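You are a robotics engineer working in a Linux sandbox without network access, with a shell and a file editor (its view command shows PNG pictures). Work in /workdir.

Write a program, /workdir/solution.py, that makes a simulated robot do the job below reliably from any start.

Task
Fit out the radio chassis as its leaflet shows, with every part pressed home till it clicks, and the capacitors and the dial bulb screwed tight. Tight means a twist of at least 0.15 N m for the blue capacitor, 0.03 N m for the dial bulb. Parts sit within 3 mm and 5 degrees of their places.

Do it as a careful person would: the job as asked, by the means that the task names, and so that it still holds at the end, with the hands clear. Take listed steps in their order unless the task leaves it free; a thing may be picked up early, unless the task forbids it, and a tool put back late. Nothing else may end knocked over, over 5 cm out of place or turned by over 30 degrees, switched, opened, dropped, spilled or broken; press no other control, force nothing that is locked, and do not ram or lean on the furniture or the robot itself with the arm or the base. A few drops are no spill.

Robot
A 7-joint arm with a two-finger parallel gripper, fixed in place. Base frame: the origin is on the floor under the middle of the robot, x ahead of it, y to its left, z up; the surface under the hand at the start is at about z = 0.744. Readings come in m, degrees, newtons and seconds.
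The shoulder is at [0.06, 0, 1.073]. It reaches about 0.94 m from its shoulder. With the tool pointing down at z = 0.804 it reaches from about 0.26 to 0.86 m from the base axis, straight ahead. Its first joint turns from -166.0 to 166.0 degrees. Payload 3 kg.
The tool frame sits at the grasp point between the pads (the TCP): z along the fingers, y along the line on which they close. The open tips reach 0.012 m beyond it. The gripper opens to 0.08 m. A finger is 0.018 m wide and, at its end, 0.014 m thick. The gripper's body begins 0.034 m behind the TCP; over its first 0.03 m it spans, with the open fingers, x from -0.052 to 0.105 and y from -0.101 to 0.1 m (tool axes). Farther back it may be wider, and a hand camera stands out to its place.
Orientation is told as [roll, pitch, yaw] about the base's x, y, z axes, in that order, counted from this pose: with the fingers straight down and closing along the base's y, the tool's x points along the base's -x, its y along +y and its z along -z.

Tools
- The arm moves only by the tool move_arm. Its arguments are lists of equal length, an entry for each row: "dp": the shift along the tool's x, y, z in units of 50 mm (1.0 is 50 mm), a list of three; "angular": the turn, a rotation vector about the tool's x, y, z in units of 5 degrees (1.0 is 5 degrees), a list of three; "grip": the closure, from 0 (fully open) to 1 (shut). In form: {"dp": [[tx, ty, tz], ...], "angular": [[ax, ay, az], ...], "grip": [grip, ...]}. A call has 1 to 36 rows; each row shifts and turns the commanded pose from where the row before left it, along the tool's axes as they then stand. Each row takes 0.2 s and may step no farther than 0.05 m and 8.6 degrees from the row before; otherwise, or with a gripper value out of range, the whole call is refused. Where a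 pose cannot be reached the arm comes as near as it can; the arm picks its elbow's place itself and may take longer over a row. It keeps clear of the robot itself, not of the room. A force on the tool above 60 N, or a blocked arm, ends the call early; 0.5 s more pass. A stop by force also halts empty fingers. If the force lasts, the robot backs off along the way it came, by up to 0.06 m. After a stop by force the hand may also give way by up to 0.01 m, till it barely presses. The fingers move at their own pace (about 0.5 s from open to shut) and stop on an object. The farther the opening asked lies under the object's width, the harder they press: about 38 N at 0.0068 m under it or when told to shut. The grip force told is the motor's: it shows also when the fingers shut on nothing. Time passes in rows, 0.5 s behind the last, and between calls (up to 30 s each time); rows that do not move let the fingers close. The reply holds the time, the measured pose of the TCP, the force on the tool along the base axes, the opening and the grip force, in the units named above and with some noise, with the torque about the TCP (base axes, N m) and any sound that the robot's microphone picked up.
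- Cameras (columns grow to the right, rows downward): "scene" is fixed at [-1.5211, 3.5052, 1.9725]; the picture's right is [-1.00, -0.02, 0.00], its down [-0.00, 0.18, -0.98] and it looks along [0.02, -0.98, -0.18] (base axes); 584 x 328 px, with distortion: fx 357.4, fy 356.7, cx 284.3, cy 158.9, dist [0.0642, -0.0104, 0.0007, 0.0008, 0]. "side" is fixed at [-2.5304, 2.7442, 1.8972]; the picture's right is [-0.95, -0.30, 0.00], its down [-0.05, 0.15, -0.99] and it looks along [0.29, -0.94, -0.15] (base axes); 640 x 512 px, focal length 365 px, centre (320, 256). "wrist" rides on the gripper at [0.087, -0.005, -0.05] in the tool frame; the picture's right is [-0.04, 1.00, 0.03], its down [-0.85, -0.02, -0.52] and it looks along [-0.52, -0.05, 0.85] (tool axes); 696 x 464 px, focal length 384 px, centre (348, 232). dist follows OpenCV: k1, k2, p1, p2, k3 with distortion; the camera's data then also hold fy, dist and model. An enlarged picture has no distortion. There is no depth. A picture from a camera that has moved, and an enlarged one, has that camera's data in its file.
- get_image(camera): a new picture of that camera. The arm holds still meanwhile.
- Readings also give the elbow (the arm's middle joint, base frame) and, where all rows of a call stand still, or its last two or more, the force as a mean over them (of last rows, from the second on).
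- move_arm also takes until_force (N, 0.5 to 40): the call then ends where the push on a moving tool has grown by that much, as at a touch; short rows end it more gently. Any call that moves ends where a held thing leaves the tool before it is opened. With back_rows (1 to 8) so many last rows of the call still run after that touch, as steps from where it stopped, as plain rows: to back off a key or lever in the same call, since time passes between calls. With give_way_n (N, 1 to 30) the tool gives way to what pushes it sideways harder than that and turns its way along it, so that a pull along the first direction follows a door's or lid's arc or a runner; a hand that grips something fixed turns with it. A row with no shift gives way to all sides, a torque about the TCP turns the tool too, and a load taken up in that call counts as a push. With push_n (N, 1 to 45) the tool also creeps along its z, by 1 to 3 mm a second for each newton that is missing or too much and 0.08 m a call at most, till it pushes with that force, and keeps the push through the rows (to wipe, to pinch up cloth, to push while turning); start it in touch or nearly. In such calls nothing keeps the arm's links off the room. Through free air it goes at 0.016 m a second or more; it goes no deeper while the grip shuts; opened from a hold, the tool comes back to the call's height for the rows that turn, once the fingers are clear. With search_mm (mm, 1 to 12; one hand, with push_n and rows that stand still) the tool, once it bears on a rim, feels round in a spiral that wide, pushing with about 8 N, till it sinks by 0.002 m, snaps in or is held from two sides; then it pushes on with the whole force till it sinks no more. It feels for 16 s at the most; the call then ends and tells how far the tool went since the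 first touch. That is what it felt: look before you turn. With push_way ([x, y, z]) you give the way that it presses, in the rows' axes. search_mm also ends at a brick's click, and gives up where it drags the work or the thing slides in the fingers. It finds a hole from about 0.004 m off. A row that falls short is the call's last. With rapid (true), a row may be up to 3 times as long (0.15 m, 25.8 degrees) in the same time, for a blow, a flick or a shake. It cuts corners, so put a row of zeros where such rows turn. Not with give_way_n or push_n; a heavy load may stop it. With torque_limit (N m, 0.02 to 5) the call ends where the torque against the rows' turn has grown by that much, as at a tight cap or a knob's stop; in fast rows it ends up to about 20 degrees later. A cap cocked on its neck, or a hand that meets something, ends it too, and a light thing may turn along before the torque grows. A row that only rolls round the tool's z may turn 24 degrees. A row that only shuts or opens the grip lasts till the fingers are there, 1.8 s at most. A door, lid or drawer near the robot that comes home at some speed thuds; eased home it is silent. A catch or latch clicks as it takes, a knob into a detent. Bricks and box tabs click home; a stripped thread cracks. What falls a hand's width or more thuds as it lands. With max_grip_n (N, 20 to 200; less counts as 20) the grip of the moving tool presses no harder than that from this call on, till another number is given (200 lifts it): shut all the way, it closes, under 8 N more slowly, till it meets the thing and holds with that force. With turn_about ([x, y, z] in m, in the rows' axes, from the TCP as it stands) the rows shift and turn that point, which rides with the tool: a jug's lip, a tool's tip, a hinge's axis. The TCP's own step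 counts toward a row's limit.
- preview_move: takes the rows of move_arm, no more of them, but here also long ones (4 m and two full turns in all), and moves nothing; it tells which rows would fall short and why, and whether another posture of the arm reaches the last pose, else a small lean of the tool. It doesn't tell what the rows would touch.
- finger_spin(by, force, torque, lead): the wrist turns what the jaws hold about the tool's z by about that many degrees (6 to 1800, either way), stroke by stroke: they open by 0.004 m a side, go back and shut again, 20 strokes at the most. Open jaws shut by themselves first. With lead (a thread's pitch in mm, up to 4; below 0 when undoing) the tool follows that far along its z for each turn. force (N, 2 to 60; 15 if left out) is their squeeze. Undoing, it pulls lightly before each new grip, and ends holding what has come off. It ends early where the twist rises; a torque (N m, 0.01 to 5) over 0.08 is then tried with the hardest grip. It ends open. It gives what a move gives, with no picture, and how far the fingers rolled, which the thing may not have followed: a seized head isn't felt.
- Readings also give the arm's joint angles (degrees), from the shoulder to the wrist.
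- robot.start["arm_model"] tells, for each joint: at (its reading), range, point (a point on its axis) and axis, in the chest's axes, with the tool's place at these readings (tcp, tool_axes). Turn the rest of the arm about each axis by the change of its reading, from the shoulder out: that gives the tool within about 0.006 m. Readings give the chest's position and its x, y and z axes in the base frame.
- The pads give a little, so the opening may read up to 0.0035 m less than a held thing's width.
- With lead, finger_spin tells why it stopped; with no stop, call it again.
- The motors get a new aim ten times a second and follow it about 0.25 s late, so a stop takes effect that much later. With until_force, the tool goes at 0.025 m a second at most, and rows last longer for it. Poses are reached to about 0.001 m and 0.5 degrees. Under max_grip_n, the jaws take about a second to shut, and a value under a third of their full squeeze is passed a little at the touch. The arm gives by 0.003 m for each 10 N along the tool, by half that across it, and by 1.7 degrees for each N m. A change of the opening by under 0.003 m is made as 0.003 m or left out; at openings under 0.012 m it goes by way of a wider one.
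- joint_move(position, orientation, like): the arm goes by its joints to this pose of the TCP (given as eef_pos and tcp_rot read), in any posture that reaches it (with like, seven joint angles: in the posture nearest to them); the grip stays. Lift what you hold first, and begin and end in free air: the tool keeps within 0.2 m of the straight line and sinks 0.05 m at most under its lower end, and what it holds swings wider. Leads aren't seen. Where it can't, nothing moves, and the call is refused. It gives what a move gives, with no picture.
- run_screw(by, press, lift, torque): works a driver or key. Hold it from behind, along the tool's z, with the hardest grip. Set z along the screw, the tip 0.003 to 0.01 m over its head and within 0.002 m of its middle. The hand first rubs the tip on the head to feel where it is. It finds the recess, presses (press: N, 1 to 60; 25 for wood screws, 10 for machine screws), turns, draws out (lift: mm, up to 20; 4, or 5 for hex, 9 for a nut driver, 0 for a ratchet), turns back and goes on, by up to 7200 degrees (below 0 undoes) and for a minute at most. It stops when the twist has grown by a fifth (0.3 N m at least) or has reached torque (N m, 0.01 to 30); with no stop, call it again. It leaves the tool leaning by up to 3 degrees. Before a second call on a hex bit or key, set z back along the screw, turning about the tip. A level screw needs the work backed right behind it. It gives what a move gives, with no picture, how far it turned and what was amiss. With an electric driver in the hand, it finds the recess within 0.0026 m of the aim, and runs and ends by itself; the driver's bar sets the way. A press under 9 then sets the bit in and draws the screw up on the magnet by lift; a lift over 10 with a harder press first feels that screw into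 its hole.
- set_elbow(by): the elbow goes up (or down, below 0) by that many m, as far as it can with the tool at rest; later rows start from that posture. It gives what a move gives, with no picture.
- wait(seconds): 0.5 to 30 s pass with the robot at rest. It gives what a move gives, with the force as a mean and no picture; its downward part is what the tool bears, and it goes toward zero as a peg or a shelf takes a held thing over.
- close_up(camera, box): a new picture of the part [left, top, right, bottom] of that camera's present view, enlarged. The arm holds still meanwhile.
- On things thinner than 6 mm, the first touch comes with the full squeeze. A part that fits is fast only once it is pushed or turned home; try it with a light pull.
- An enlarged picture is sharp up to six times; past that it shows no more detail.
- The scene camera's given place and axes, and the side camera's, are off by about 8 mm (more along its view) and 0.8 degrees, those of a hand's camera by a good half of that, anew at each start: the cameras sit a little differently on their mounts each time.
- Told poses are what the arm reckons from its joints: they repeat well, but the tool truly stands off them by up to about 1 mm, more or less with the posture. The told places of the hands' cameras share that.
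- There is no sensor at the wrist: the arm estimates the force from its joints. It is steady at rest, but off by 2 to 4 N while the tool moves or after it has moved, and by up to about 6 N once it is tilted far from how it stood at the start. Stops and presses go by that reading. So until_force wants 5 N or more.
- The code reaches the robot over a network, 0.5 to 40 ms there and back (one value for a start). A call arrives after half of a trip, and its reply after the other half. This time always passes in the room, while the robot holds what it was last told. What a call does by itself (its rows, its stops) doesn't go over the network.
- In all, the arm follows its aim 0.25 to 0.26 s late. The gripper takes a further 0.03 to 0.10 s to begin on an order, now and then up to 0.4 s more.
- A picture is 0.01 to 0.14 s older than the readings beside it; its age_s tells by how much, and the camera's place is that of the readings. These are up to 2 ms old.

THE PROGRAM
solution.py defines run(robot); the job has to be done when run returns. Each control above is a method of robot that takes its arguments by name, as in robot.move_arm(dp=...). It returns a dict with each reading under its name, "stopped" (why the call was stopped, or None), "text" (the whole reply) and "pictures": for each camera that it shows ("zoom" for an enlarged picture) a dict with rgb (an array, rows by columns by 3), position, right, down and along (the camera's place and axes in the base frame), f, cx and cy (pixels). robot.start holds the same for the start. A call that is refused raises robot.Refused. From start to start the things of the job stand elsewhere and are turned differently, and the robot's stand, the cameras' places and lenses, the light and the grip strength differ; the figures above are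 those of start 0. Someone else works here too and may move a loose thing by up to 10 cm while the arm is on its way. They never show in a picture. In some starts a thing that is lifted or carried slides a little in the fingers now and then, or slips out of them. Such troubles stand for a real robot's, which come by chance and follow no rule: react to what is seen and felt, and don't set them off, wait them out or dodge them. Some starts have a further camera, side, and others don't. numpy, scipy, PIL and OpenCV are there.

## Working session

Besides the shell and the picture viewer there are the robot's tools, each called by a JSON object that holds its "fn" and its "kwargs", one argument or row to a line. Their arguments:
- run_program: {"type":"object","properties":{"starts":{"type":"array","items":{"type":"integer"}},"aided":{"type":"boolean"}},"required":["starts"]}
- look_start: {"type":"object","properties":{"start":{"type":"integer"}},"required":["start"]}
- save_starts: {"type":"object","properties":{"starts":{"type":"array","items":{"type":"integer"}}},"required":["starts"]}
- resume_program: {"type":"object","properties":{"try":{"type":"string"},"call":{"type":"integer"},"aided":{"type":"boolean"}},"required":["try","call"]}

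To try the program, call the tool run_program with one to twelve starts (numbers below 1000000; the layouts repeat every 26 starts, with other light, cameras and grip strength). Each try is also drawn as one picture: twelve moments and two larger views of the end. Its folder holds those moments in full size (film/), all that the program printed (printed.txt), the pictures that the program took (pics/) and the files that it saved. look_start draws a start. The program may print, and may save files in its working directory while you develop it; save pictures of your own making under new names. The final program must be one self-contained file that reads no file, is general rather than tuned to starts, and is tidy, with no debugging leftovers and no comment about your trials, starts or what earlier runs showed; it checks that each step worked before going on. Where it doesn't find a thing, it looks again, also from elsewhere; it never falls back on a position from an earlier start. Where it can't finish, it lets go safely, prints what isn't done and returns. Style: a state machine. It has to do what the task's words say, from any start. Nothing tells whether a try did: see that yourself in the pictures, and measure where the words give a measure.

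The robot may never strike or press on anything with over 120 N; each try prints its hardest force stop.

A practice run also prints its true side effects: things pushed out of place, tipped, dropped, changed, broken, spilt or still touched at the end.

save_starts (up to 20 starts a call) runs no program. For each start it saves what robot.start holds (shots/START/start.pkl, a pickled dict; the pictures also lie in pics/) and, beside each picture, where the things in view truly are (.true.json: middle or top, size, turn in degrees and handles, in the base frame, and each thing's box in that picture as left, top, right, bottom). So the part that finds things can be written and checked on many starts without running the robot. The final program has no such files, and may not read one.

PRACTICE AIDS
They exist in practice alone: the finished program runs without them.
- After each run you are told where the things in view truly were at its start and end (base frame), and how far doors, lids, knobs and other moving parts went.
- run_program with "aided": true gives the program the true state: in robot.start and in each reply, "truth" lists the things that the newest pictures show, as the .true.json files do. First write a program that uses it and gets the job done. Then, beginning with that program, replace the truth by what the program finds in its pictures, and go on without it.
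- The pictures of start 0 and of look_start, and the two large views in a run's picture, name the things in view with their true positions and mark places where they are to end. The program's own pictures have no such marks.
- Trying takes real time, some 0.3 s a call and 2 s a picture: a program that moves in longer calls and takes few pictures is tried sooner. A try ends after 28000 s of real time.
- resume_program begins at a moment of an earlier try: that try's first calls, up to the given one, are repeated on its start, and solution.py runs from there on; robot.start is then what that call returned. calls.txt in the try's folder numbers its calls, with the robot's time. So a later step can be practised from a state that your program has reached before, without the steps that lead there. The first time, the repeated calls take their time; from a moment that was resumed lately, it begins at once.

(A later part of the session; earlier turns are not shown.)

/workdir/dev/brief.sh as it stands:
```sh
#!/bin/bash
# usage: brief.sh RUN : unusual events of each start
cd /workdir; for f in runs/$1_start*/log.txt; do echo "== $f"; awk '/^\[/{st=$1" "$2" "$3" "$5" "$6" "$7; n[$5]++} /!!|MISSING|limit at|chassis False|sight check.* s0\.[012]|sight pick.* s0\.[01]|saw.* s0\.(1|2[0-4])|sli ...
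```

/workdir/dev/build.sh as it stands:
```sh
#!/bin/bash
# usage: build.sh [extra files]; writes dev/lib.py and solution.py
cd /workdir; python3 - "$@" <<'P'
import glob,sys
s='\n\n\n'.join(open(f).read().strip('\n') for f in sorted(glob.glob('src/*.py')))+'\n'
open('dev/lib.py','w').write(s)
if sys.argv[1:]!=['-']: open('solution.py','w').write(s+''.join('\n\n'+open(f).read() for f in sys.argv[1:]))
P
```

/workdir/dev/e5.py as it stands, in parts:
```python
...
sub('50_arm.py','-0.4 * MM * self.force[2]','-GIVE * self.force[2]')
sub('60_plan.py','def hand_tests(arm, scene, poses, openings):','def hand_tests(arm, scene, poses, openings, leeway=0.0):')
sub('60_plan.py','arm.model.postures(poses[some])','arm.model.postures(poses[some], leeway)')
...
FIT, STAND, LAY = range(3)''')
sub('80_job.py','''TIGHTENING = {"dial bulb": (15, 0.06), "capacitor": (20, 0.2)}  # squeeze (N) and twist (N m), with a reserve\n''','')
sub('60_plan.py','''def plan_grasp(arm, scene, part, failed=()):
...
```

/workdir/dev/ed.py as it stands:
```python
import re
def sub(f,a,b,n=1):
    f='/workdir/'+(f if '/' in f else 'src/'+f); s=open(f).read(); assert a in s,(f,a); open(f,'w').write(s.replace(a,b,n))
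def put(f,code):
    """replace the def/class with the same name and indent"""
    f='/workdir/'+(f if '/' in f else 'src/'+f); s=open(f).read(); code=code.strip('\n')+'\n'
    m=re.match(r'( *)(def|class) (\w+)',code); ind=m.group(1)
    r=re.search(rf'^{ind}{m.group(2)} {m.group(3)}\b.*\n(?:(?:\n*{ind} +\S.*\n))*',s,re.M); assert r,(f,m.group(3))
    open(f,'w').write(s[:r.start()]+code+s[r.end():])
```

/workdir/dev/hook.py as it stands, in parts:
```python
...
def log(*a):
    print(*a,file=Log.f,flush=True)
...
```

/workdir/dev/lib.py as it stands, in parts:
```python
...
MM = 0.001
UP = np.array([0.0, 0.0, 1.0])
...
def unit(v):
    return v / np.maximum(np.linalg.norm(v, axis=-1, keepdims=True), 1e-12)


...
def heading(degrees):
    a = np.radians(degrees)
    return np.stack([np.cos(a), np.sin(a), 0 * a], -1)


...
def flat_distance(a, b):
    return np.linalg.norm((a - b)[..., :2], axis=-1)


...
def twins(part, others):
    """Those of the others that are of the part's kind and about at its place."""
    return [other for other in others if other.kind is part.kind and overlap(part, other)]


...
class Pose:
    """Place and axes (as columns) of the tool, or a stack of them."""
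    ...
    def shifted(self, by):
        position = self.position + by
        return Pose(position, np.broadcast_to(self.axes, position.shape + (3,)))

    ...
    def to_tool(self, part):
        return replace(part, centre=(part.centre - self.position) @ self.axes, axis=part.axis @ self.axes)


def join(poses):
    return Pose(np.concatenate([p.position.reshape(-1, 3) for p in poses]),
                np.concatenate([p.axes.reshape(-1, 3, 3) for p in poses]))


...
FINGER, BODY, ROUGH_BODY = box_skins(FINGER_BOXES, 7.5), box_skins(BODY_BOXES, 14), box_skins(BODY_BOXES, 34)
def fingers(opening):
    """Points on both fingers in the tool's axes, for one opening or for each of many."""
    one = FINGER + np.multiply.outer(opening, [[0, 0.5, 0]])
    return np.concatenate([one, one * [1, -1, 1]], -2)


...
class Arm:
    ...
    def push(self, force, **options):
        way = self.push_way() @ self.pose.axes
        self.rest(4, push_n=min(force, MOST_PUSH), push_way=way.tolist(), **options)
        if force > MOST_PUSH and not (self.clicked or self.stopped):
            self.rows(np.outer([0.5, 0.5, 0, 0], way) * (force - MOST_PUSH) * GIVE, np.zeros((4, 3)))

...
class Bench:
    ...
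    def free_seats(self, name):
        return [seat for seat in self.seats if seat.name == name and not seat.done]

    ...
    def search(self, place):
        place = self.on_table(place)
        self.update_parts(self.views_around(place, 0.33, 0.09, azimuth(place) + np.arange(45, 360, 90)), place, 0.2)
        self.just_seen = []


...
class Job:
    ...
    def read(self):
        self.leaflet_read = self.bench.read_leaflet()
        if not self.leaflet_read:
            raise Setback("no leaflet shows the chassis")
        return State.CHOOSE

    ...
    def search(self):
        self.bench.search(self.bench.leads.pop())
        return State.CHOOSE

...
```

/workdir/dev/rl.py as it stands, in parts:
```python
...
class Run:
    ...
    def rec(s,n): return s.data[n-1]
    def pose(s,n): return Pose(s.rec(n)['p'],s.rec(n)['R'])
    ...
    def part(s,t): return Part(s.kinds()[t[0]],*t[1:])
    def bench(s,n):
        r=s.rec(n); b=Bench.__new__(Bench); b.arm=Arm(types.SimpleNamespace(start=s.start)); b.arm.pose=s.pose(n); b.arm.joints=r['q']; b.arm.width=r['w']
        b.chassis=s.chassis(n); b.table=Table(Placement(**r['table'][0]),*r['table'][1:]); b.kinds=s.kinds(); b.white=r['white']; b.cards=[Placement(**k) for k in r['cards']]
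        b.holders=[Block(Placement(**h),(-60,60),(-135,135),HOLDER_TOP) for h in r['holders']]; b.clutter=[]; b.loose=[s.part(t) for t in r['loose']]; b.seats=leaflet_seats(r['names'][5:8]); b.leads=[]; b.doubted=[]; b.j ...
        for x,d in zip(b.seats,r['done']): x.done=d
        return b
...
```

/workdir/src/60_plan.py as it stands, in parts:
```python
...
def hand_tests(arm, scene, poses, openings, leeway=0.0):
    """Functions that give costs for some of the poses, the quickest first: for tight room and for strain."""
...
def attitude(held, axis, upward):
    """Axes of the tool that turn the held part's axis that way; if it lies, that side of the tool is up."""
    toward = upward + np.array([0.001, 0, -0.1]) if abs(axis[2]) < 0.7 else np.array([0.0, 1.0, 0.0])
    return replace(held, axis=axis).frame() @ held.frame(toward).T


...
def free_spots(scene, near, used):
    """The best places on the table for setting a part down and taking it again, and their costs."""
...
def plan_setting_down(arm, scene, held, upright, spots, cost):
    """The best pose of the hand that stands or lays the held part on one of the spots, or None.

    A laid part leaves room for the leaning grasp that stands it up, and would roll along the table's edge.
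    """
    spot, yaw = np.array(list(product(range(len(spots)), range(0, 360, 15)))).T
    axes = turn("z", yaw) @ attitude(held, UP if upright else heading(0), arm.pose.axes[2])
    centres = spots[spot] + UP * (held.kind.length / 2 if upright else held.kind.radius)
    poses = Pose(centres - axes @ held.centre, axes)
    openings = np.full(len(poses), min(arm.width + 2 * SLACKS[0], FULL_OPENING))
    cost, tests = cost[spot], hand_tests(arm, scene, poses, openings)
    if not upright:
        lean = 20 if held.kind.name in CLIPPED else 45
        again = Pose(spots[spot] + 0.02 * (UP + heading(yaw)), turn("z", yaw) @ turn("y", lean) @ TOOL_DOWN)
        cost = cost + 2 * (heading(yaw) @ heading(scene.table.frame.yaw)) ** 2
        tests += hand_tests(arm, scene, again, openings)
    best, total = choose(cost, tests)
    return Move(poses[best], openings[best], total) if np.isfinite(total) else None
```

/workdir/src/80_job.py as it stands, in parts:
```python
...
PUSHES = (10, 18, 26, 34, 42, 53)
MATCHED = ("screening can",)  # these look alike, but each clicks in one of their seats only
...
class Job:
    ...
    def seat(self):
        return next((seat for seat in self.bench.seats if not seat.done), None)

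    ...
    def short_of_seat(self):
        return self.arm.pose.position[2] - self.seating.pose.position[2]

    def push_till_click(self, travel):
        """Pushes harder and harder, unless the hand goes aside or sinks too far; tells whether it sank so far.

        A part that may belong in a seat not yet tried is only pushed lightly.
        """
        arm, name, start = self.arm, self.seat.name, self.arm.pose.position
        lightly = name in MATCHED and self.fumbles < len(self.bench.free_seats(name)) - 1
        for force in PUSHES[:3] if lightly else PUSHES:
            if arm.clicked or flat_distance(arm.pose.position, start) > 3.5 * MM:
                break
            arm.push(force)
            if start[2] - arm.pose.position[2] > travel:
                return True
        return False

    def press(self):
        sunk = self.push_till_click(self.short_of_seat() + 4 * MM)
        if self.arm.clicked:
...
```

{"fn": "run_program", "kwargs": {
  "starts": [57,56,58,62,63,64],
  "aided": true
}}

```text
start 57: the program ran to its end; ended at 1927 s after 1227 calls; force stops 1, the hardest at 62 N; side effects: none; picture: runs/034_start57/film.png
truly, at the start (base frame, m): radio chassis middle [0.415, 0.207, 0.787], turned 6.0 degrees; red valve middle [0.533, 0.4, 0.787], turned -73.0 degrees; grey valve middle [0.367, 0.499, 0.752], turned -129.0 degrees; gold valve middle [0.54, 0.531, 0.753], turned 4.0 degrees; small glass valve middle [0.412, 0.527, 0.746], turned -87.0 degrees; small glass valve middle [0.65, 0.584, 0.746], turned -27.0 degrees; small glass valve middle [0.721, 0.34, 0.746], turned -92.0 degrees; screening can middle [0.391, -0.011, 0.752], turned 53.0 degrees; screening can middle [0.68, 0.106, 0.752],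 turned 95.0 degrees; screening can middle [0.401, 0.069, 0.752], turned -170.0 degrees; copper coil middle [0.432, 0.366, 0.752], turned -150.0 degrees; copper coil middle [0.65, 0.18, 0.752], turned 9.0 degrees; blue capacitor middle [0.602, 0.065, 0.75], turned -39.0 degrees; dial bulb middle [0.659, -0.147, 0.743], turned -41.0 degrees; white fuse middle [0.668, -0.052, 0.765], turned 104.0 degrees; black aerial rod middle [0.719, -0.039, 0.765], turned 104.0 degrees
truly, at the end (base frame, m): radio chassis middle [0.413, 0.204, 0.787], turned 6.0 degrees; red valve middle [0.395, 0.265, 0.826], turned -79.0 degrees; grey valve middle [0.452, 0.271, 0.827], turned -112.0 degrees; gold valve middle [0.418, 0.204, 0.826], turned 67.0 degrees; small glass valve middle [0.544, 0.153, 0.813], turned -102.0 degrees; small glass valve middle [0.419, 0.141, 0.813], turned -72.0 degrees; screening can middle [0.294, 0.129, 0.814], turned -83.0 degrees; screening can middle [0.419, 0.141, 0.814], turned -35.0 degrees; screening can middle [0.545, 0.153, 0.814], turned -73.0 degrees; copper coil middle [0.356, 0.135, 0.815], turned -31.0 degrees; copper coil middle [0.482, 0.147, 0.815], turned -69.0 degrees; blue capacitor middle [0.54, 0.216, 0.819], turned 99.0 degrees; blue capacitor middle [0.48, 0.21, 0.819], turned -162.0 degrees; dial bulb middle [0.359, 0.199, 0.8], turned 56.0 degrees; white fuse middle [0.298, 0.193, 0.797], turned 6.0 degrees; black aerial rod middle [0.304, 0.256, 0.837], turned -174.0 degrees
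press: the part does not click
press: the part does not click
press: the part does not click
press: the part does not click
press: the part does not click
All parts are fitted.

start 56: the program ran to its end; ended at 1680 s after 1065 calls; force stops 0; side effects: none; picture: runs/034_start56/film.png
truly, at the start (base frame, m): radio chassis middle [0.499, -0.413, 0.781], turned 51.0 degrees; red valve middle [0.35, -0.171, 0.747], turned 151.0 degrees; gold valve middle [0.702, -0.231, 0.781], turned 92.0 degrees; grey valve middle [0.367, -0.28, 0.747], turned 150.0 degrees; small glass valve middle [0.294, -0.192, 0.741], turned 168.0 degrees; small glass valve middle [0.589, -0.029, 0.741], turned -27.0 degrees; small glass valve middle [0.535, -0.043, 0.741], turned 118.0 degrees; screening can middle [0.318, -0.312, 0.747], turned 110.0 degrees; copper coil middle [0.386, -0.109, 0.746], turned 23.0 degrees; copper coil middle [0.622, -0.241, 0.77], turned 133.0 degrees; blue capacitor middle [0.202, -0.638, 0.744], turned -32.0 degrees; blue capacitor middle [0.273, -0.404, 0.744], turned 161.0 degrees; white fuse middle [0.386, -0.631, 0.759], turned 54.0 degrees; black aerial rod middle [0.429, -0.662, 0.759], turned 54.0 degrees; parts holder middle [0.342, -0.6, 0.746], turned -126.0 degrees
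truly, at the end (base frame, m): radio chassis middle [0.498, -0.412, 0.781], turned 51.0 degrees; red valve middle [0.442, -0.382, 0.82], turned 163.0 degrees; gold valve middle [0.478, -0.338, 0.821], turned 18.0 degrees; grey valve middle [0.501, -0.409, 0.82], turned -162.0 degrees; small glass valve middle [0.547, -0.452, 0.807], turned 178.0 degrees; small glass valve middle [0.627, -0.355, 0.807], turned 6.0 degrees; screening can middle [0.468, -0.55, 0.808], turned -160.0 degrees; screening can middle [0.547, -0.452, 0.808], turned 22.0 degrees; screening can middle [0.626, -0.355, 0.808], turned -154.0 degrees; copper coil middle [0.587, -0.403, 0.809], turned 151.0 degrees; copper coil middle [0.507, -0.501, 0.809], turned 67.0 degrees; blue capacitor middle [0.579, -0.314, 0.813], turned 14.0 degrees; blue capacitor middle [0.541, -0.361, 0.813], turned 25.0 degrees; radio leaflet middle [0.683, -0.579, 0.862], turned -127.0 degrees; parts holder middle [0.342, -0.6, 0.746], turned -126.0 degrees; valve holder middle [0.638, -0.216, 0.738], turned -130.0 degrees
press: the part does not click
press: the part does not click
press: the part does not click
press: the part does not click
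All parts are fitted.

start 58: the program ran to its end; ended at 1811 s after 1146 calls; force stops 0; side effects: none; picture: runs/034_start58/film.png
truly, at the start (base frame, m): radio chassis middle [0.627, 0.053, 0.794], turned -79.0 degrees; red valve middle [0.43, 0.384, 0.76], turned -85.0 degrees; gold valve middle [0.729, 0.235, 0.76], turned 26.0 degrees; grey valve middle [0.754, 0.174, 0.76], turned -143.0 degrees; small glass valve middle [0.507, 0.402, 0.754], turned 60.0 degrees; small glass valve middle [0.605, 0.342, 0.781], turned -160.0 degrees; small glass valve middle [0.697, 0.414, 0.754], turned 158.0 degrees; screening can middle [0.44, -0.022, 0.76], turned 24.0 degrees; screening can middle [0.435, 0.075, 0.76], turned -142.0 degrees; screening can middle [0.642, -0.324, 0.76], turned 10.0 degrees; copper coil middle [0.377, 0.141, 0.76], turned -3.0 degrees; copper coil middle [0.456, 0.19, 0.76], turned 180.0 degrees; blue capacitor middle [0.808, -0.247, 0.758], turned -79.0 degrees; blue capacitor middle [0.527, -0.248, 0.758], turned -152.0 degrees; dial bulb middle [0.508, -0.121, 0.751], turned 65.0 degrees; white fuse middle [0.755, -0.162, 0.772], turned 102.0 degrees
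truly, at the end (base frame, m): radio chassis middle [0.626, 0.053, 0.794], turned -79.0 degrees; red valve middle [0.684, 0.076, 0.832], turned -160.0 degrees; gold valve middle [0.695, 0.021, 0.832], turned -117.0 degrees; grey valve middle [0.627, 0.048, 0.832], turned -91.0 degrees; small glass valve middle [0.566, 0.041, 0.819], turned -113.0 degrees; small glass valve middle [0.542, 0.161, 0.819], turned 166.0 degrees; small glass valve middle [0.59, -0.079, 0.819], turned -154.0 degrees; screening can middle [0.542, 0.161, 0.82], turned -137.0 degrees; screening can middle [0.566, 0.041, 0.82], turned -109.0 degrees; screening can middle [0.59, -0.079, 0.82], turned 163.0 degrees; copper coil middle [0.554, 0.101, 0.821], turned -41.0 degrees; copper coil middle [0.578, -0.019, 0.821], turned -121.0 degrees; blue capacitor middle [0.65, -0.069, 0.825], turned 73.0 degrees; blue capacitor middle [0.639, -0.011, 0.825], turned -109.0 degrees; dial bulb middle [0.616, 0.104, 0.807], turned -116.0 degrees; white fuse middle [0.604, 0.163, 0.804], turned -79.0 degrees
pick: the hand met something
press: the part does not click
press: the part does not click
All parts are fitted.

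start 62: the program ran to its end; ended at 1902 s after 1169 calls; force stops 0; side effects: none; picture: runs/034_start62/film.png
truly, at the start (base frame, m): radio chassis middle [0.605, 0.08, 0.783], turned -82.0 degrees; red valve middle [0.451, 0.107, 0.75], turned -114.0 degrees; grey valve middle [0.464, 0.398, 0.75], turned -107.0 degrees; gold valve middle [0.45, 0.168, 0.75], turned -177.0 degrees; small glass valve middle [0.452, 0.267, 0.744], turned -175.0 degrees; small glass valve middle [0.506, 0.425, 0.744], turned -3.0 degrees; small glass valve middle [0.419, 0.408, 0.744], turned -1.0 degrees; screening can middle [0.77, -0.055, 0.75], turned -52.0 degrees; screening can middle [0.768, -0.31, 0.75], turned -121.0 degrees; screening can middle [0.753, 0.106, 0.75], turned -173.0 degrees; copper coil middle [0.579, 0.425, 0.75], turned 178.0 degrees; copper coil middle [0.74, 0.23, 0.75], turned -146.0 degrees; blue capacitor middle [0.433, -0.037, 0.748], turned 134.0 degrees; letter l block middle [0.436, 0.578, 0.746], turned -106.0 degrees; letter e block middle [0.498, 0.52, 0.745], turned -61.0 degrees; letter b block middle [0.566, 0.519, 0.746], turned -76.0 degrees
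truly, at the end (base frame, m): radio chassis middle [0.604, 0.08, 0.783], turned -82.0 degrees; red valve middle [0.662, 0.1, 0.821], turned -80.0 degrees; grey valve middle [0.67, 0.045, 0.821], turned 31.0 degrees; gold valve middle [0.604, 0.075, 0.821], turned -98.0 degrees; small glass valve middle [0.544, 0.073, 0.808], turned -58.0 degrees; small glass valve middle [0.527, 0.192, 0.809], turned -175.0 degrees; screening can middle [0.527, 0.192, 0.809], turned 43.0 degrees; screening can middle [0.544, 0.072, 0.809], turned 19.0 degrees; screening can middle [0.56, -0.048, 0.809], turned -159.0 degrees; copper coil middle [0.536, 0.132, 0.81], turned 6.0 degrees; copper coil middle [0.552, 0.012, 0.81], turned -53.0 degrees; blue capacitor middle [0.62, -0.042, 0.814], turned -116.0 degrees; dial bulb middle [0.597, 0.132, 0.796], turned -141.0 degrees; white fuse middle [0.589, 0.19, 0.793], turned 98.0 degrees; black aerial rod middle [0.65, 0.187, 0.831], turned 98.0 degrees; valve holder middle [0.611, 0.334, 0.742], turned -86.0 degrees
set_down: stopped in row 13: the held thing left the tool; the commanded pose is now the measured one
press: the part does not click
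All parts are fitted.

start 63: the program ran to its end; ended at 1987 s after 1255 calls; force stops 0; side effects: none; picture: runs/034_start63/film.png
truly, at the start (base frame, m): radio chassis middle [0.589, 0.195, 0.789], turned -79.0 degrees; red valve middle [0.391, 0.366, 0.754], turned -149.0 degrees; grey valve middle [0.64, 0.587, 0.754], turned -140.0 degrees; gold valve middle [0.44, 0.502, 0.754], turned -77.0 degrees; small glass valve middle [0.393, 0.436, 0.748], turned -41.0 degrees; small glass valve middle [0.429, 0.29, 0.748], turned -152.0 degrees; screening can middle [0.423, 0.15, 0.754], turned 87.0 degrees; screening can middle [0.369, 0.103, 0.754], turned 113.0 degrees; screening can middle [0.486, -0.006, 0.754], turned 123.0 degrees; copper coil middle [0.532, 0.562, 0.753], turned 73.0 degrees; copper coil middle [0.741, 0.228, 0.753], turned -135.0 degrees; blue capacitor middle [0.758, -0.128, 0.751], turned -53.0 degrees; blue capacitor middle [0.745, 0.147, 0.751], turned -31.0 degrees; white fuse middle [0.731, -0.034, 0.766], turned 112.0 degrees; black aerial rod middle [0.78, -0.014, 0.766], turned 112.0 degrees; valve holder middle [0.552, 0.434, 0.745], turned -80.0 degrees
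truly, at the end (base frame, m): radio chassis middle [0.588, 0.194, 0.789], turned -79.0 degrees; red valve middle [0.649, 0.218, 0.828], turned -45.0 degrees; grey valve middle [0.659, 0.161, 0.828], turned -104.0 degrees; gold valve middle [0.589, 0.189, 0.829], turned -115.0 degrees; small glass valve middle [0.525, 0.183, 0.815], turned -152.0 degrees; small glass valve middle [0.502, 0.308, 0.815], turned -179.0 degrees; screening can middle [0.502, 0.308, 0.816], turned -103.0 degrees; screening can middle [0.525, 0.183, 0.816], turned -30.0 degrees; copper coil middle [0.537, 0.12, 0.817], turned -115.0 degrees; copper coil middle [0.514, 0.245, 0.817], turned -9.0 degrees; blue capacitor middle [0.601, 0.128, 0.821], turned 13.0 degrees; blue capacitor middle [0.612, 0.067, 0.821], turned -96.0 degrees; dial bulb middle [0.578, 0.248, 0.802], turned 165.0 degrees; white fuse middle [0.567, 0.31, 0.799], turned -79.0 degrees; black aerial rod middle [0.632, 0.308, 0.839], turned 101.0 degrees; valve holder middle [0.552, 0.434, 0.745], turned -80.0 degrees
press: the part does not click
set_down: there is no place to set the part down
set_down: there is no place to set the part down
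set_down: there is no place to set the part down
set_down: there is no place to set the part down
set_down: there is no place to set the part down
set_down: there is no place to set the part down
set_down: there is no place to set the part down
set_down: there is no place to set the part down
All parts are fitted.

start 64: the program ran to its end; ended at 1972 s after 1231 calls; force stops 0; side effects: none; picture: runs/034_start64/film.png
truly, at the start (base frame, m): radio chassis middle [0.522, -0.32, 0.782], turned -120.0 degrees; red valve middle [0.506, -0.089, 0.748], turned 180.0 degrees; grey valve middle [0.719, -0.229, 0.748], turned -157.0 degrees; gold valve middle [0.844, -0.083, 0.748], turned -105.0 degrees; small glass valve middle [0.611, 0.074, 0.742], turned 118.0 degrees; small glass valve middle [0.528, 0.016, 0.742], turned -123.0 degrees; small glass valve middle [0.391, -0.262, 0.742], turned 111.0 degrees; screening can middle [0.247, -0.416, 0.748], turned -79.0 degrees; screening can middle [0.432, -0.195, 0.748], turned 32.0 degrees; screening can middle [0.289, -0.274, 0.748], turned -5.0 degrees; copper coil middle [0.675, 0.021, 0.748], turned -48.0 degrees; copper coil middle [0.836, -0.163, 0.748], turned 43.0 degrees; blue capacitor middle [0.326, -0.626, 0.746], turned 87.0 degrees; blue capacitor middle [0.548, -0.67, 0.746], turned -128.0 degrees; dial bulb middle [0.662, -0.4, 0.739], turned 24.0 degrees; white fuse middle [0.48, -0.566, 0.76], turned 62.0 degrees
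truly, at the end (base frame, m): radio chassis middle [0.521, -0.32, 0.782], turned -120.0 degrees; red valve middle [0.581, -0.341, 0.822], turned 34.0 degrees; grey valve middle [0.552, -0.39, 0.822], turned 31.0 degrees; gold valve middle [0.518, -0.324, 0.821], turned -39.0 degrees; small glass valve middle [0.467, -0.289, 0.808], turned 117.0 degrees; small glass valve middle [0.404, -0.397, 0.808], turned 154.0 degrees; screening can middle [0.529, -0.181, 0.809], turned -52.0 degrees; screening can middle [0.467, -0.289, 0.809], turned -1.0 degrees; screening can middle [0.404, -0.397, 0.809], turned 135.0 degrees; copper coil middle [0.498, -0.235, 0.81], turned -61.0 degrees; copper coil middle [0.436, -0.343, 0.81], turned -92.0 degrees; blue capacitor middle [0.488, -0.377, 0.814], turned 144.0 degrees; blue capacitor middle [0.457, -0.43, 0.814], turned -76.0 degrees; dial bulb middle [0.548, -0.274, 0.796], turned 152.0 degrees; white fuse middle [0.578, -0.221, 0.793], turned 60.0 degrees; black aerial rod middle [0.626, -0.263, 0.832], turned 60.0 degrees
press: the part does not click
press: the part does not click
press: the part does not click
press: the part does not click
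press: the part does not click
All parts are fitted.
```

```bash
cd /workdir; dev/brief.sh 034 130 | grep -v "SET_DOWN:"; grep -B7 -m1 "no place" runs/034_start63/log.txt | cut -c1-170; grep -B5 -A6 "met something" runs/034_start58/log.txt | cut -c1-170
```

```text
== runs/034_start56/log.txt
[1015s #587 p123 CHECK glass valve | sight check glass valve s0.27 tilt 0 (true 0) err [-0.1 -0. 0.8] off [ 0.1 -0.4 0.5]
[1080s #634 p131 INSPECT glass valve | saw glass valve s0.24 tilt 0 (true 0) err [ 0. -0.2 -0.4]
[1393s #862 p172 PRESS screening can | !! SETBACK the part does not click [ 0.467 -0.551 0.837] [-50. 41. -4. 95. 5. 44. -50.]
[1416s #879 p174 PRESS screening can | !! SETBACK the part does not click [ 0.547 -0.452 0.834] [-40. 38. -3. 101. 3. 41. -38.]
[1528s #955 p186 PRESS screening can | !! SETBACK the part does not click [ 0.468 -0.55 0.835] [-56. 40. 3. 96. -2. 43. -45.]
[1551s #972 p188 PRESS screening can | !! SETBACK the part does not click [ 0.549 -0.452 0.834] [-46. 38. 4. 100. -3. 42. -34.]
[1680s #1065 p201 cpu57] END 286 []
== runs/034_start57/log.txt
[374s #232 p58 INSERT aerial rod | held aerial rod s0.59 tilt 93 (true 9) err [-1.2 0.2 -0.8] | prior [-0.3 0.1 -0.7] slid 3.3
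[1387s #852 p166 INSERT coil | held coil s0.71 tilt 3 (true 0) err [ 0.2 -0.1 -0.8] | prior [-0.6 -0. -0. ] slid 3.2
[1387s #852 p166 INSERT coil | held coil s0.77 tilt 3 (true 3) err [-0.6 0.6 1. ] | prior [ 0.7 0.6 -0.1] slid 3.2
[1464s #908 p176 INSERT screening can | chassis False moved [0. 0. 0.] 0.0 err [ 0.2 -0.2]
[1464s #908 p176 INSERT screening can | chassis False moved [0. 0. 0.] 0.0 err [-0.1 -0.3]
[1495s #928 p181 PRESS screening can | !! SETBACK the part does not click [0.296 0.131 0.841] [ 13. -3. 21. 161. -11. 48. -190.]
[1520s #945 p183 PRESS screening can | !! SETBACK the part does not click [0.421 0.14 0.841] [ 4. 8. 9. 147. 34. 45. -149.]
[1542s #962 p185 PRESS screening can | !! SETBACK the part does not click [0.545 0.152 0.84 ] [ 3. 21. 8. 129. 37. 43. -132.]
[1556s #972 p185 INSERT screening can | chassis False moved [0. 0. 0.] 0.0 err [-0.3 0.2]
[1556s #972 p185 INSERT screening can | chassis False moved [0. 0. 0.] 0.0 err [-0.5 0.1]
[1588s #993 p190 PRESS screening can | #1000 move_arm {} [296. 131.2 840.2] F [-1.0, -3.1, -2.8]  w 0.031 |  / stopped in row 4: t
[1588s #993 p190 PRESS screening can | !! SETBACK the part does not click [0.296 0.131 0.84 ] [ 20. -3. 13. 162. -12. 48. -189.]
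[1734s #1092 p205 PRESS screening can | !! SETBACK the part does not click [0.545 0.154 0.84 ] [ 37. 18. -18. 136. 12. 27. -55.]
[1775s #1120 p209 INSERT screening can | chassis False moved [0. 0. 0.] 0.0 err [-0.4 -0.1]
[1775s #1120 p209 INSERT screening can | chassis False moved [0. 0. 0.] 0.0 err [-0.4 -0.2]
[1775s #1120 p209 INSERT screening can | chassis False moved [0. 0. 0.] 0.0 err [-0.4 -0.2]
[1808s #1146 p214 CHECK screening can | chassis False moved [0. 0. 0.] 0.0 err [-0.4 -0.2]
[1927s #1227 p228 cpu71] END 265 []
== runs/034_start58/log.txt
[1083s #617 p129 PICK glass valve | !! SETBACK the hand met something [0.683 0.42 0.785] [ 38. 54. 2. 84. -72. 42. -63.]
[1567s #971 p188 PRESS screening can | !! SETBACK the part does not click [0.542 0.162 0.846] [ -6. 18. 24. 136. -14. 28. -14.]
[1590s #988 p190 PRESS screening can | !! SETBACK the part does not click [0.566 0.042 0.846] [-14. 17. 17. 136. -10. 27. -32.]
[1812s #1146 p216 cpu71] END 286 []
== runs/034_start62/log.txt
[1311s #767 p154 SET_DOWN coil | !! SETBACK stopped in row 13: the held thing left the tool [0.392 0.424 0.844] [ 26. 38. 18. 102.
[1639s #993 p193 PRESS screening can | !! SETBACK the part does not click [0.528 0.193 0.835] [ 23. 18. -1. 136. 1. 26. -132.]
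[1902s #1169 p222 cpu73] END 274 []
== runs/034_start63/log.txt
[389s #237 p59 INSERT aerial rod | held aerial rod s0.66 tilt 88 (true 45) err [-0.4 -0. -1.6] | prior [-0. 0.1 1.2] slid 4.5
[1311s #774 p151 INSPECT glass valve | saw glass valve s0.24 tilt 0 (true 0) err [ 0.1 0.1 -0.3]
[1702s #1052 p199 PRESS screening can | !! SETBACK the part does not click [0.502 0.308 0.842] [ 27. 21. 8. 129. -6. 31. -114.]
[1863s #1168 p218 SET_DOWN screening can | !! SETBACK there is no place to set the part down [0.41 0.151 0.803] [ -4. 12. 23. 154.
[1866s #1170 p218 SET_DOWN screening can | !! SETBACK there is no place to set the part down [0.403 0.151 0.832] [ -4. 4. 25. 158.
[1869s #1172 p218 SET_DOWN screening can | !! SETBACK there is no place to set the part down [0.396 0.151 0.86 ] [ -3. -4. 26. 162
[1872s #1174 p218 SET_DOWN screening can | !! SETBACK there is no place to set the part down [0.389 0.151 0.89 ] [ -2. -13. 25. 16
[1876s #1176 p218 SET_DOWN screening can | !! SETBACK there is no place to set the part down [0.381 0.152 0.919] [ -0. -22. 25. 16
[1877s #1177 p218 SET_DOWN screening can | !! SETBACK there is no place to set the part down [0.381 0.152 0.919] [ -0. -22. 25. 16
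[1878s #1178 p218 SET_DOWN screening can | !! SETBACK there is no place to set the part down [0.381 0.152 0.919] [ -0. -22. 25. 16
[1879s #1179 p218 SET_DOWN screening can | !! SETBACK there is no place to set the part down [0.381 0.152 0.919] [ -0. -22. 25. 16
[1987s #1255 p232 cpu80] END 272 []
== runs/034_start64/log.txt
[1180s #673 p138 SET_DOWN glass valve | held glass valve s0.52 tilt 1 (true 4) err [-2.4 0.9 4.7] | prior [-1. 0.5 1. ] slid 4.4
[1635s #991 p194 PRESS screening can | !! SETBACK the part does not click [ 0.529 -0.181 0.834] [ -17. 18. -3. 136. 2. 26. -136.]
[1658s #1008 p196 PRESS screening can | !! SETBACK the part does not click [ 0.467 -0.289 0.835] [ -26. 17. -9. 138. 6. 26. -143.]
[1684s #1025 p198 PRESS screening can | !! SETBACK the part does not click [ 0.404 -0.398 0.833] [-28. 21. -20. 132. 16. 27. 7.]
[1717s #1046 p200 PRESS screening can | !! SETBACK the part does not click [ 0.529 -0.18 0.832] [ -18. 18. -3. 137. 4. 25. -138.]
[1828s #1125 p212 PRESS screening can | !! SETBACK the part does not click [ 0.404 -0.397 0.834] [-51. 20. 2. 133. -0. 27. 18.]
[1972s #1231 p228 cpu72] END 278 []
[1845s #1154 p215 cpu76] INSPECT screening can
   saw screening can s0.75 tilt 90 (true 90) err [ 0.2  0.7 -0.9]
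   grasp screening can use2 c11.7 skew0 lean-35 roll14 at [-6. -0.  8.] w31.5 open45 xyz [0.423 0.151 0.753]
[1851s #1160 p217 cpu77] PICK screening can
   sight pick screening can s0.73 tilt 90 (true 90) err [ 0.5  0.4 -0.9] off [ 0.4 -0.3  0. ]
      #1167 move_arm {} [421.  150.6 761.9] F [0.8, -0.2, 1.0] T [-0.18, 0.03, 0.04] w 0.0308 | mean force: [0.64, -0.28, 1.13]
[1863s #1168 p218 cpu77] SET_DOWN screening can
   !! SETBACK there is no place to set the part down [0.41  0.151 0.803] [ -4.  12.  23. 154. 114.  25.  -4.]
   saw glass valve s0.51 tilt 90 (true 90) err [-0.5  0.  -0.7]
   grasp glass valve use1 c4.8 skew-0 lean45 roll0 at [ 2. -0. 19.] w19.9 open27 xyz [0.696 0.414 0.753]
[1083s #617 p129 cpu53] PICK glass valve
   sight pick glass valve s0.61 tilt 90 (true 90) err [-0.6  0.  -0.7] off [-0.1 -0.  -0. ]
      #623 move_arm {'until_force': 7} [682.8 420.1 784.9] F [-1.2, -0.9, 1.8] T [-0.23, 0.25, 0.08] w 0.0265 | stopped in row 4: UF
   !! SETBACK the hand met something [0.683 0.42  0.785] [ 38.  54.   2.  84. -72.  42. -63.]
[1090s #623 p130 cpu54] RECOVER glass valve
[1092s #624 p130 cpu54] INSPECT glass valve
   saw glass valve s0.55 tilt 92 (true 90) err [-1.2 -0.6 -1.6]
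   grasp glass valve use2 c8.7 skew0 lean-0 roll-0 at [-2. -0.  9.] w19.9 open34 xyz [0.506 0.401 0.752]
[1100s #631 p132 cpu54] PICK glass valve
   sight pick glass valve s0.52 tilt 93 (true 90) err [-0.4 -0.1 -1.6] off [0.8 0.5 0. ]
```

```bash
cd /workdir; cat > dev/cans.py <<'E'
import sys,re,glob
for f in sum((sorted(glob.glob(f'/workdir/runs/{a}*/log.txt')) for a in sys.argv[1:]),[]):
    L=open(f).read().split('\n'); o=[]; st=''; sh=''
    for l in L:
        if l.startswith('['):
            st=l.split('] ')[1]
            if st=='PRESS screening can': o.append(f' [{sh}]')
        if 'screening' not in st: continue
        if 'grasp screening can use0' in l: o.append('\n   can:')
        m=re.match(r'\s+short (\S+)',l)
        if m: sh=m.group(1)
        m=re.search(r'move_arm \{(.*?)\} \[(.*?)\]',l)
        if m and st.startswith('INSERT'): z0=float(m.group(2).split()[2]); p0=m.group(2).split()[:2]; o.append(' |@%d,%d'%tuple(float(x) for x in p0)+'*'*('snap' in l))
        if m and st.startswith('PRESS') and 'until' not in l: o.append(' %s:%.1f'%(m.group(1)[-2:],float(sh)+float(m.group(2).split()[2])-z0)+'*'*('snap' in l)+'!'*('limit at' in l))
    print(f.split('/')[3],''.join(o))
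E
python3 dev/cans.py 034
```

```text
034_start56 
   can: |@467,-550 [2.9] 10:2.9 18:2.7 26:2.2 [-0.4] 10:-4.1 18:-4.1 26:-3.9 [0.9] 10:-1.5 18:-1.6 26:-1.7 34:-1.8 42:-2.8*
   can: |@467,-550 [10.5] 10:0.9 18:0.6 26:0.2 [-0.6] 10:-11.7 18:-11.9 26:-11.9 34:-12.0 42:-12.6 45:-12.6 :-12.6 [0.6] 10:-10.3 18:-10.4 26:-10.4 34:-10.5 42:-11.5*
   can: [0.7] 10:-9.6 18:-9.6 26:-9.7 34:-10.3 42:-11.2*
034_start57 
   can: |@296,132 [-0.1] 10:-0.2 18:-0.4 26:-0.5 |@421,140 [0.1] 10:-0.2 18:-0.7 26:-1.1 |@420,139 |@545,151 [-1.1] 10:-1.1 18:-1.2 26:-1.3 34:-1.5 42:-1.5 45:-1.6 :-1.7 |@296,131 [-0.7] 10:-0.7 18:-0.7 26:-0.8 34:-0.9 42:-0.9 45:-1.0 :-0.7! |@421,138 [0.8] 10:0.6 18:0.5 26:-0.1 34:-0.8*
   can: [-0.7] 10:-1.3 18:-2.2 26:-2.3
   can: |@293,129 [0.8] 10:0.7 18:0.6 26:-0.7*
   can: |@545,153 [0.5] 10:0.3 18:-0.4 26:-0.4 34:-1.5*
034_start58 
   can: |@541,161 [0.4] 10:0.3 18:0.2 26:0.2 |@565,41 [-0.1] 10:-0.2 18:-0.2 26:-0.2 |@589,-79 [1.2] 10:0.8 18:0.7 26:-0.2*
   can: |@541,161 [1.3] 10:1.0 18:-0.2*
   can: |@566,41 [1.1] 10:1.0 18:0.0*
034_start62 
   can: |@528,192 [2.5] 10:-0.4 18:-0.4 26:-0.4 |@544,73 [0.6] 10:-0.4*
   can: |@560,-47 [0.9] 10:-0.5*
   can: |@527,193 [1.0] 10:-0.1*
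034_start63 
   can: [-0.0] 10:6.5 18:6.5 26:6.4 |@525,182 [1.2] 10:0.9 18:0.8 26:-0.3*
   can: |@548,57 [0.9] 10:0.8 18:0.8 26:-0.5*
   can: |@502,308 [0.9] 10:0.7 18:0.5 26:-0.5*
034_start64 
   can: [-0.0] 10:-9.7 18:-9.7 26:-9.5 |@466,-288 [1.0] 10:0.9 18:0.9 26:0.8 |@403,-396 [0.0] 10:-0.1 18:-0.1 26:-0.2 34:-0.3 42:-0.3 45:-0.4 :-0.7 [0.1] 10:-0.4 18:-0.5 26:-0.5 34:-0.5 42:-0.7 45:-0.9 :-1.5 |@466,-288 [1.5] 10:1.4 18:1.3 26:1.2 34:1.1 42:0.0*
   can: |@403,-396 [-0.2] 10:-0.3 18:-0.3 26:-0.4 |@528,-180 [1.8] 10:1.7 18:1.5 26:1.4 34:0.4*
   can: |@403,-395 [1.4] 10:1.2 18:1.2 26:1.1 34:1.1 42:0.1*
```

```bash
cd /workdir; export OMP_NUM_THREADS=1; cat > dev/t47.py <<'E'
from rl import *
R=Run('034_start63'); b=R.bench(218); p=R.part(R.rec(218)['part']); b.loose=[q for q in b.loose if not twins(p,[q])]
b.arm.pose=Pose(np.array([.421,.1506,.7619]),b.arm.pose.axes); b.arm.width=.0308; h=b.arm.pose.to_tool(p); h=replace(h,centre=h.centre*[1,0,1],axis=unit(h.axis*[1,0,1]))
up=attitude(h,heading(0),b.arm.pose.axes[2])[2]
print([(((x-h.centre)@up).min()+p.kind.radius)*1000 for x in(fingers(.0448),BODY,ROUGH_BODY)])
print(plan_setting_down(b.arm,b.scene,h,False,*free_spots(b.scene,p.centre,[])))
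E
python3 dev/t47.py; cd dev; python3 - <<'E'
from ed import *
sub('60_plan.py','cost, tests = cost[spot], hand_tests(arm, scene, poses, openings)','cost, tests = cost[spot], hand_tests(arm, scene, poses.shifted(3 * MM * UP * (not upright)), openings)')
put('80_job.py','''
    def push_till_click(self, travel):
        """Pushes harder and harder, unless the hand goes aside or sinks too far; tells whether it sank so far.

        A part that is down without a click and may belong in a seat not yet tried is only pushed lightly.
        """
        arm, name, start = self.arm, self.seat.name, self.arm.pose.position
        on_trial = name in MATCHED and self.fumbles < len(self.bench.free_seats(name)) - 1
        for force in PUSHES:
            wrong_seat = on_trial and force > 26 and self.short_of_seat() < 0.5 * MM
            if arm.clicked or wrong_seat or flat_distance(arm.pose.position, start) > 3.5 * MM:
                break
            arm.push(force)
            if start[2] - arm.pose.position[2] > travel:
                return True
        return False
''')
E
cd ..; dev/build.sh dev/hook.py; python3 dev/t47.py | cut -c1-100; cat runs/03[34]*/log.txt | python3 -c "
import sys,re,collections
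D=collections.defaultdict(list)
for l in sys.stdin:
    if l.startswith('['): st=l.split('] ')[1].strip()
    if 'snap' in l: D[st.split(' ',1)[1]].append(re.search(r'\{(.*?)\}',l).group(1)[-2:].strip() or '53')
for k,v in D.items(): print(k,' '.join(v))
"; grep -h "finger_spin" runs/034_start5[67]/log.txt | sed 's/  */ /g; s/F \[.*w / w /' | cut -c1-260 | head -6
```

```text
[np.float64(1.1391806210447348), np.float64(16.855127451680236), np.float64(16.855127451680236)]
Move(pose=Pose(position=array([0.3162, 0.5292, 0.7613]), axes=array([[ 0.757 ,  0.2523,  0.6027],
       [ 0.3355, -0.9416, -0.0273],
       [ 0.5606,  0.2229, -0.7975]])), opening=np.float64(0.0448), cost=np.float64(2.842260337627664))
[np.float64(1.1391806210447348), np.float64(16.855127451680236), np.float64(16.855127451680236)]
Move(pose=Pose(position=array([0.3162, 0.5292, 0.7613]), axes=array([[ 0.757 ,  0.2523,  0.6027],
       [ 0.3355, -0.9416, -0.0273],
       [ 0.5606,  0.2229, -0.7975]])), opening=np.float64(0.0448), cost=np.float64(1.542679952661751
fuse 18 18 10 26 18 18 18 18 18 18
aerial rod 7 7 18 26 26 7 18 10 10 7
grey valve 26 34 26 26 18 18 26 18 26 10
gold valve 26 26 26 26 10 26 26 18 18 18
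red valve 26 34 18 26 18 26 26 18 26 10
glass valve 18 18 18 26 26 26 18 18 18 26 26 26 7 10 7 26 18 26 26 26 26 10 18 10 26 26 26 10 7 7
coil 10 10 26 18 7 7 18 18 18 18 18 26 42 42 34 34 42 34 34 42
screening can 18 26 18 26 18 18 26 34 26 18 42 42 42 7 34 26 34 26 18 18 10 10 10 26 26 26 42 34 42
 #192 finger_spin {'by': 1400, 'lead': 1.5, 'force': 15, 'torque': 0.06} [ 464.2 -454.6 809.9]  w 0.0214 | mean force: [-0.03, -2.12, 1.06] / fingers rolled: 771.0 / strokes: 7 / stopped: the twist at the wrist rose to the torque asked for
 #193 finger_spin {'by': 1400, 'lead': 1.5, 'force': 15, 'torque': 0.06} [ 464. -454.6 810. ]  w 0.0214 | mean force: [-0.17, -0.94, -0.21] / fingers rolled: 2.0 / strokes: 2 / stopped: the twist at the wrist rose to the torque asked for
 #309 finger_spin {'by': 1400, 'lead': 1.5, 'force': 20, 'torque': 0.2} [ 540.9 -361.4 841.3]  w 0.0421 | mean force: [-0.14, -0.92, 0.2] / fingers rolled: 1060.0 / strokes: 7
 #310 finger_spin {'by': 1400, 'lead': 1.5, 'force': 20, 'torque': 0.2} [ 540.9 -361.2 840.3]  w 0.0421 | mean force: [-0.13, 0.68, -1.12] / fingers rolled: 135.0 / strokes: 3 / stopped: the twist at the wrist rose to the torque asked for
 #311 finger_spin {'by': 1400, 'lead': 1.5, 'force': 20, 'torque': 0.2} [ 540.9 -361.1 840.4]  w 0.0421 | mean force: [-1.82, -0.58, -1.13] / fingers rolled: 2.0 / strokes: 2 / stopped: the twist at the wrist rose to the torque asked for
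 #366 finger_spin {'by': 1400, 'lead': 1.5, 'force': 20, 'torque': 0.2} [ 578.9 -313.5 841.8]  w 0.0418 | mean force: [-0.06, -0.41, -0.2] / fingers rolled: 1060.0 / strokes: 7
```

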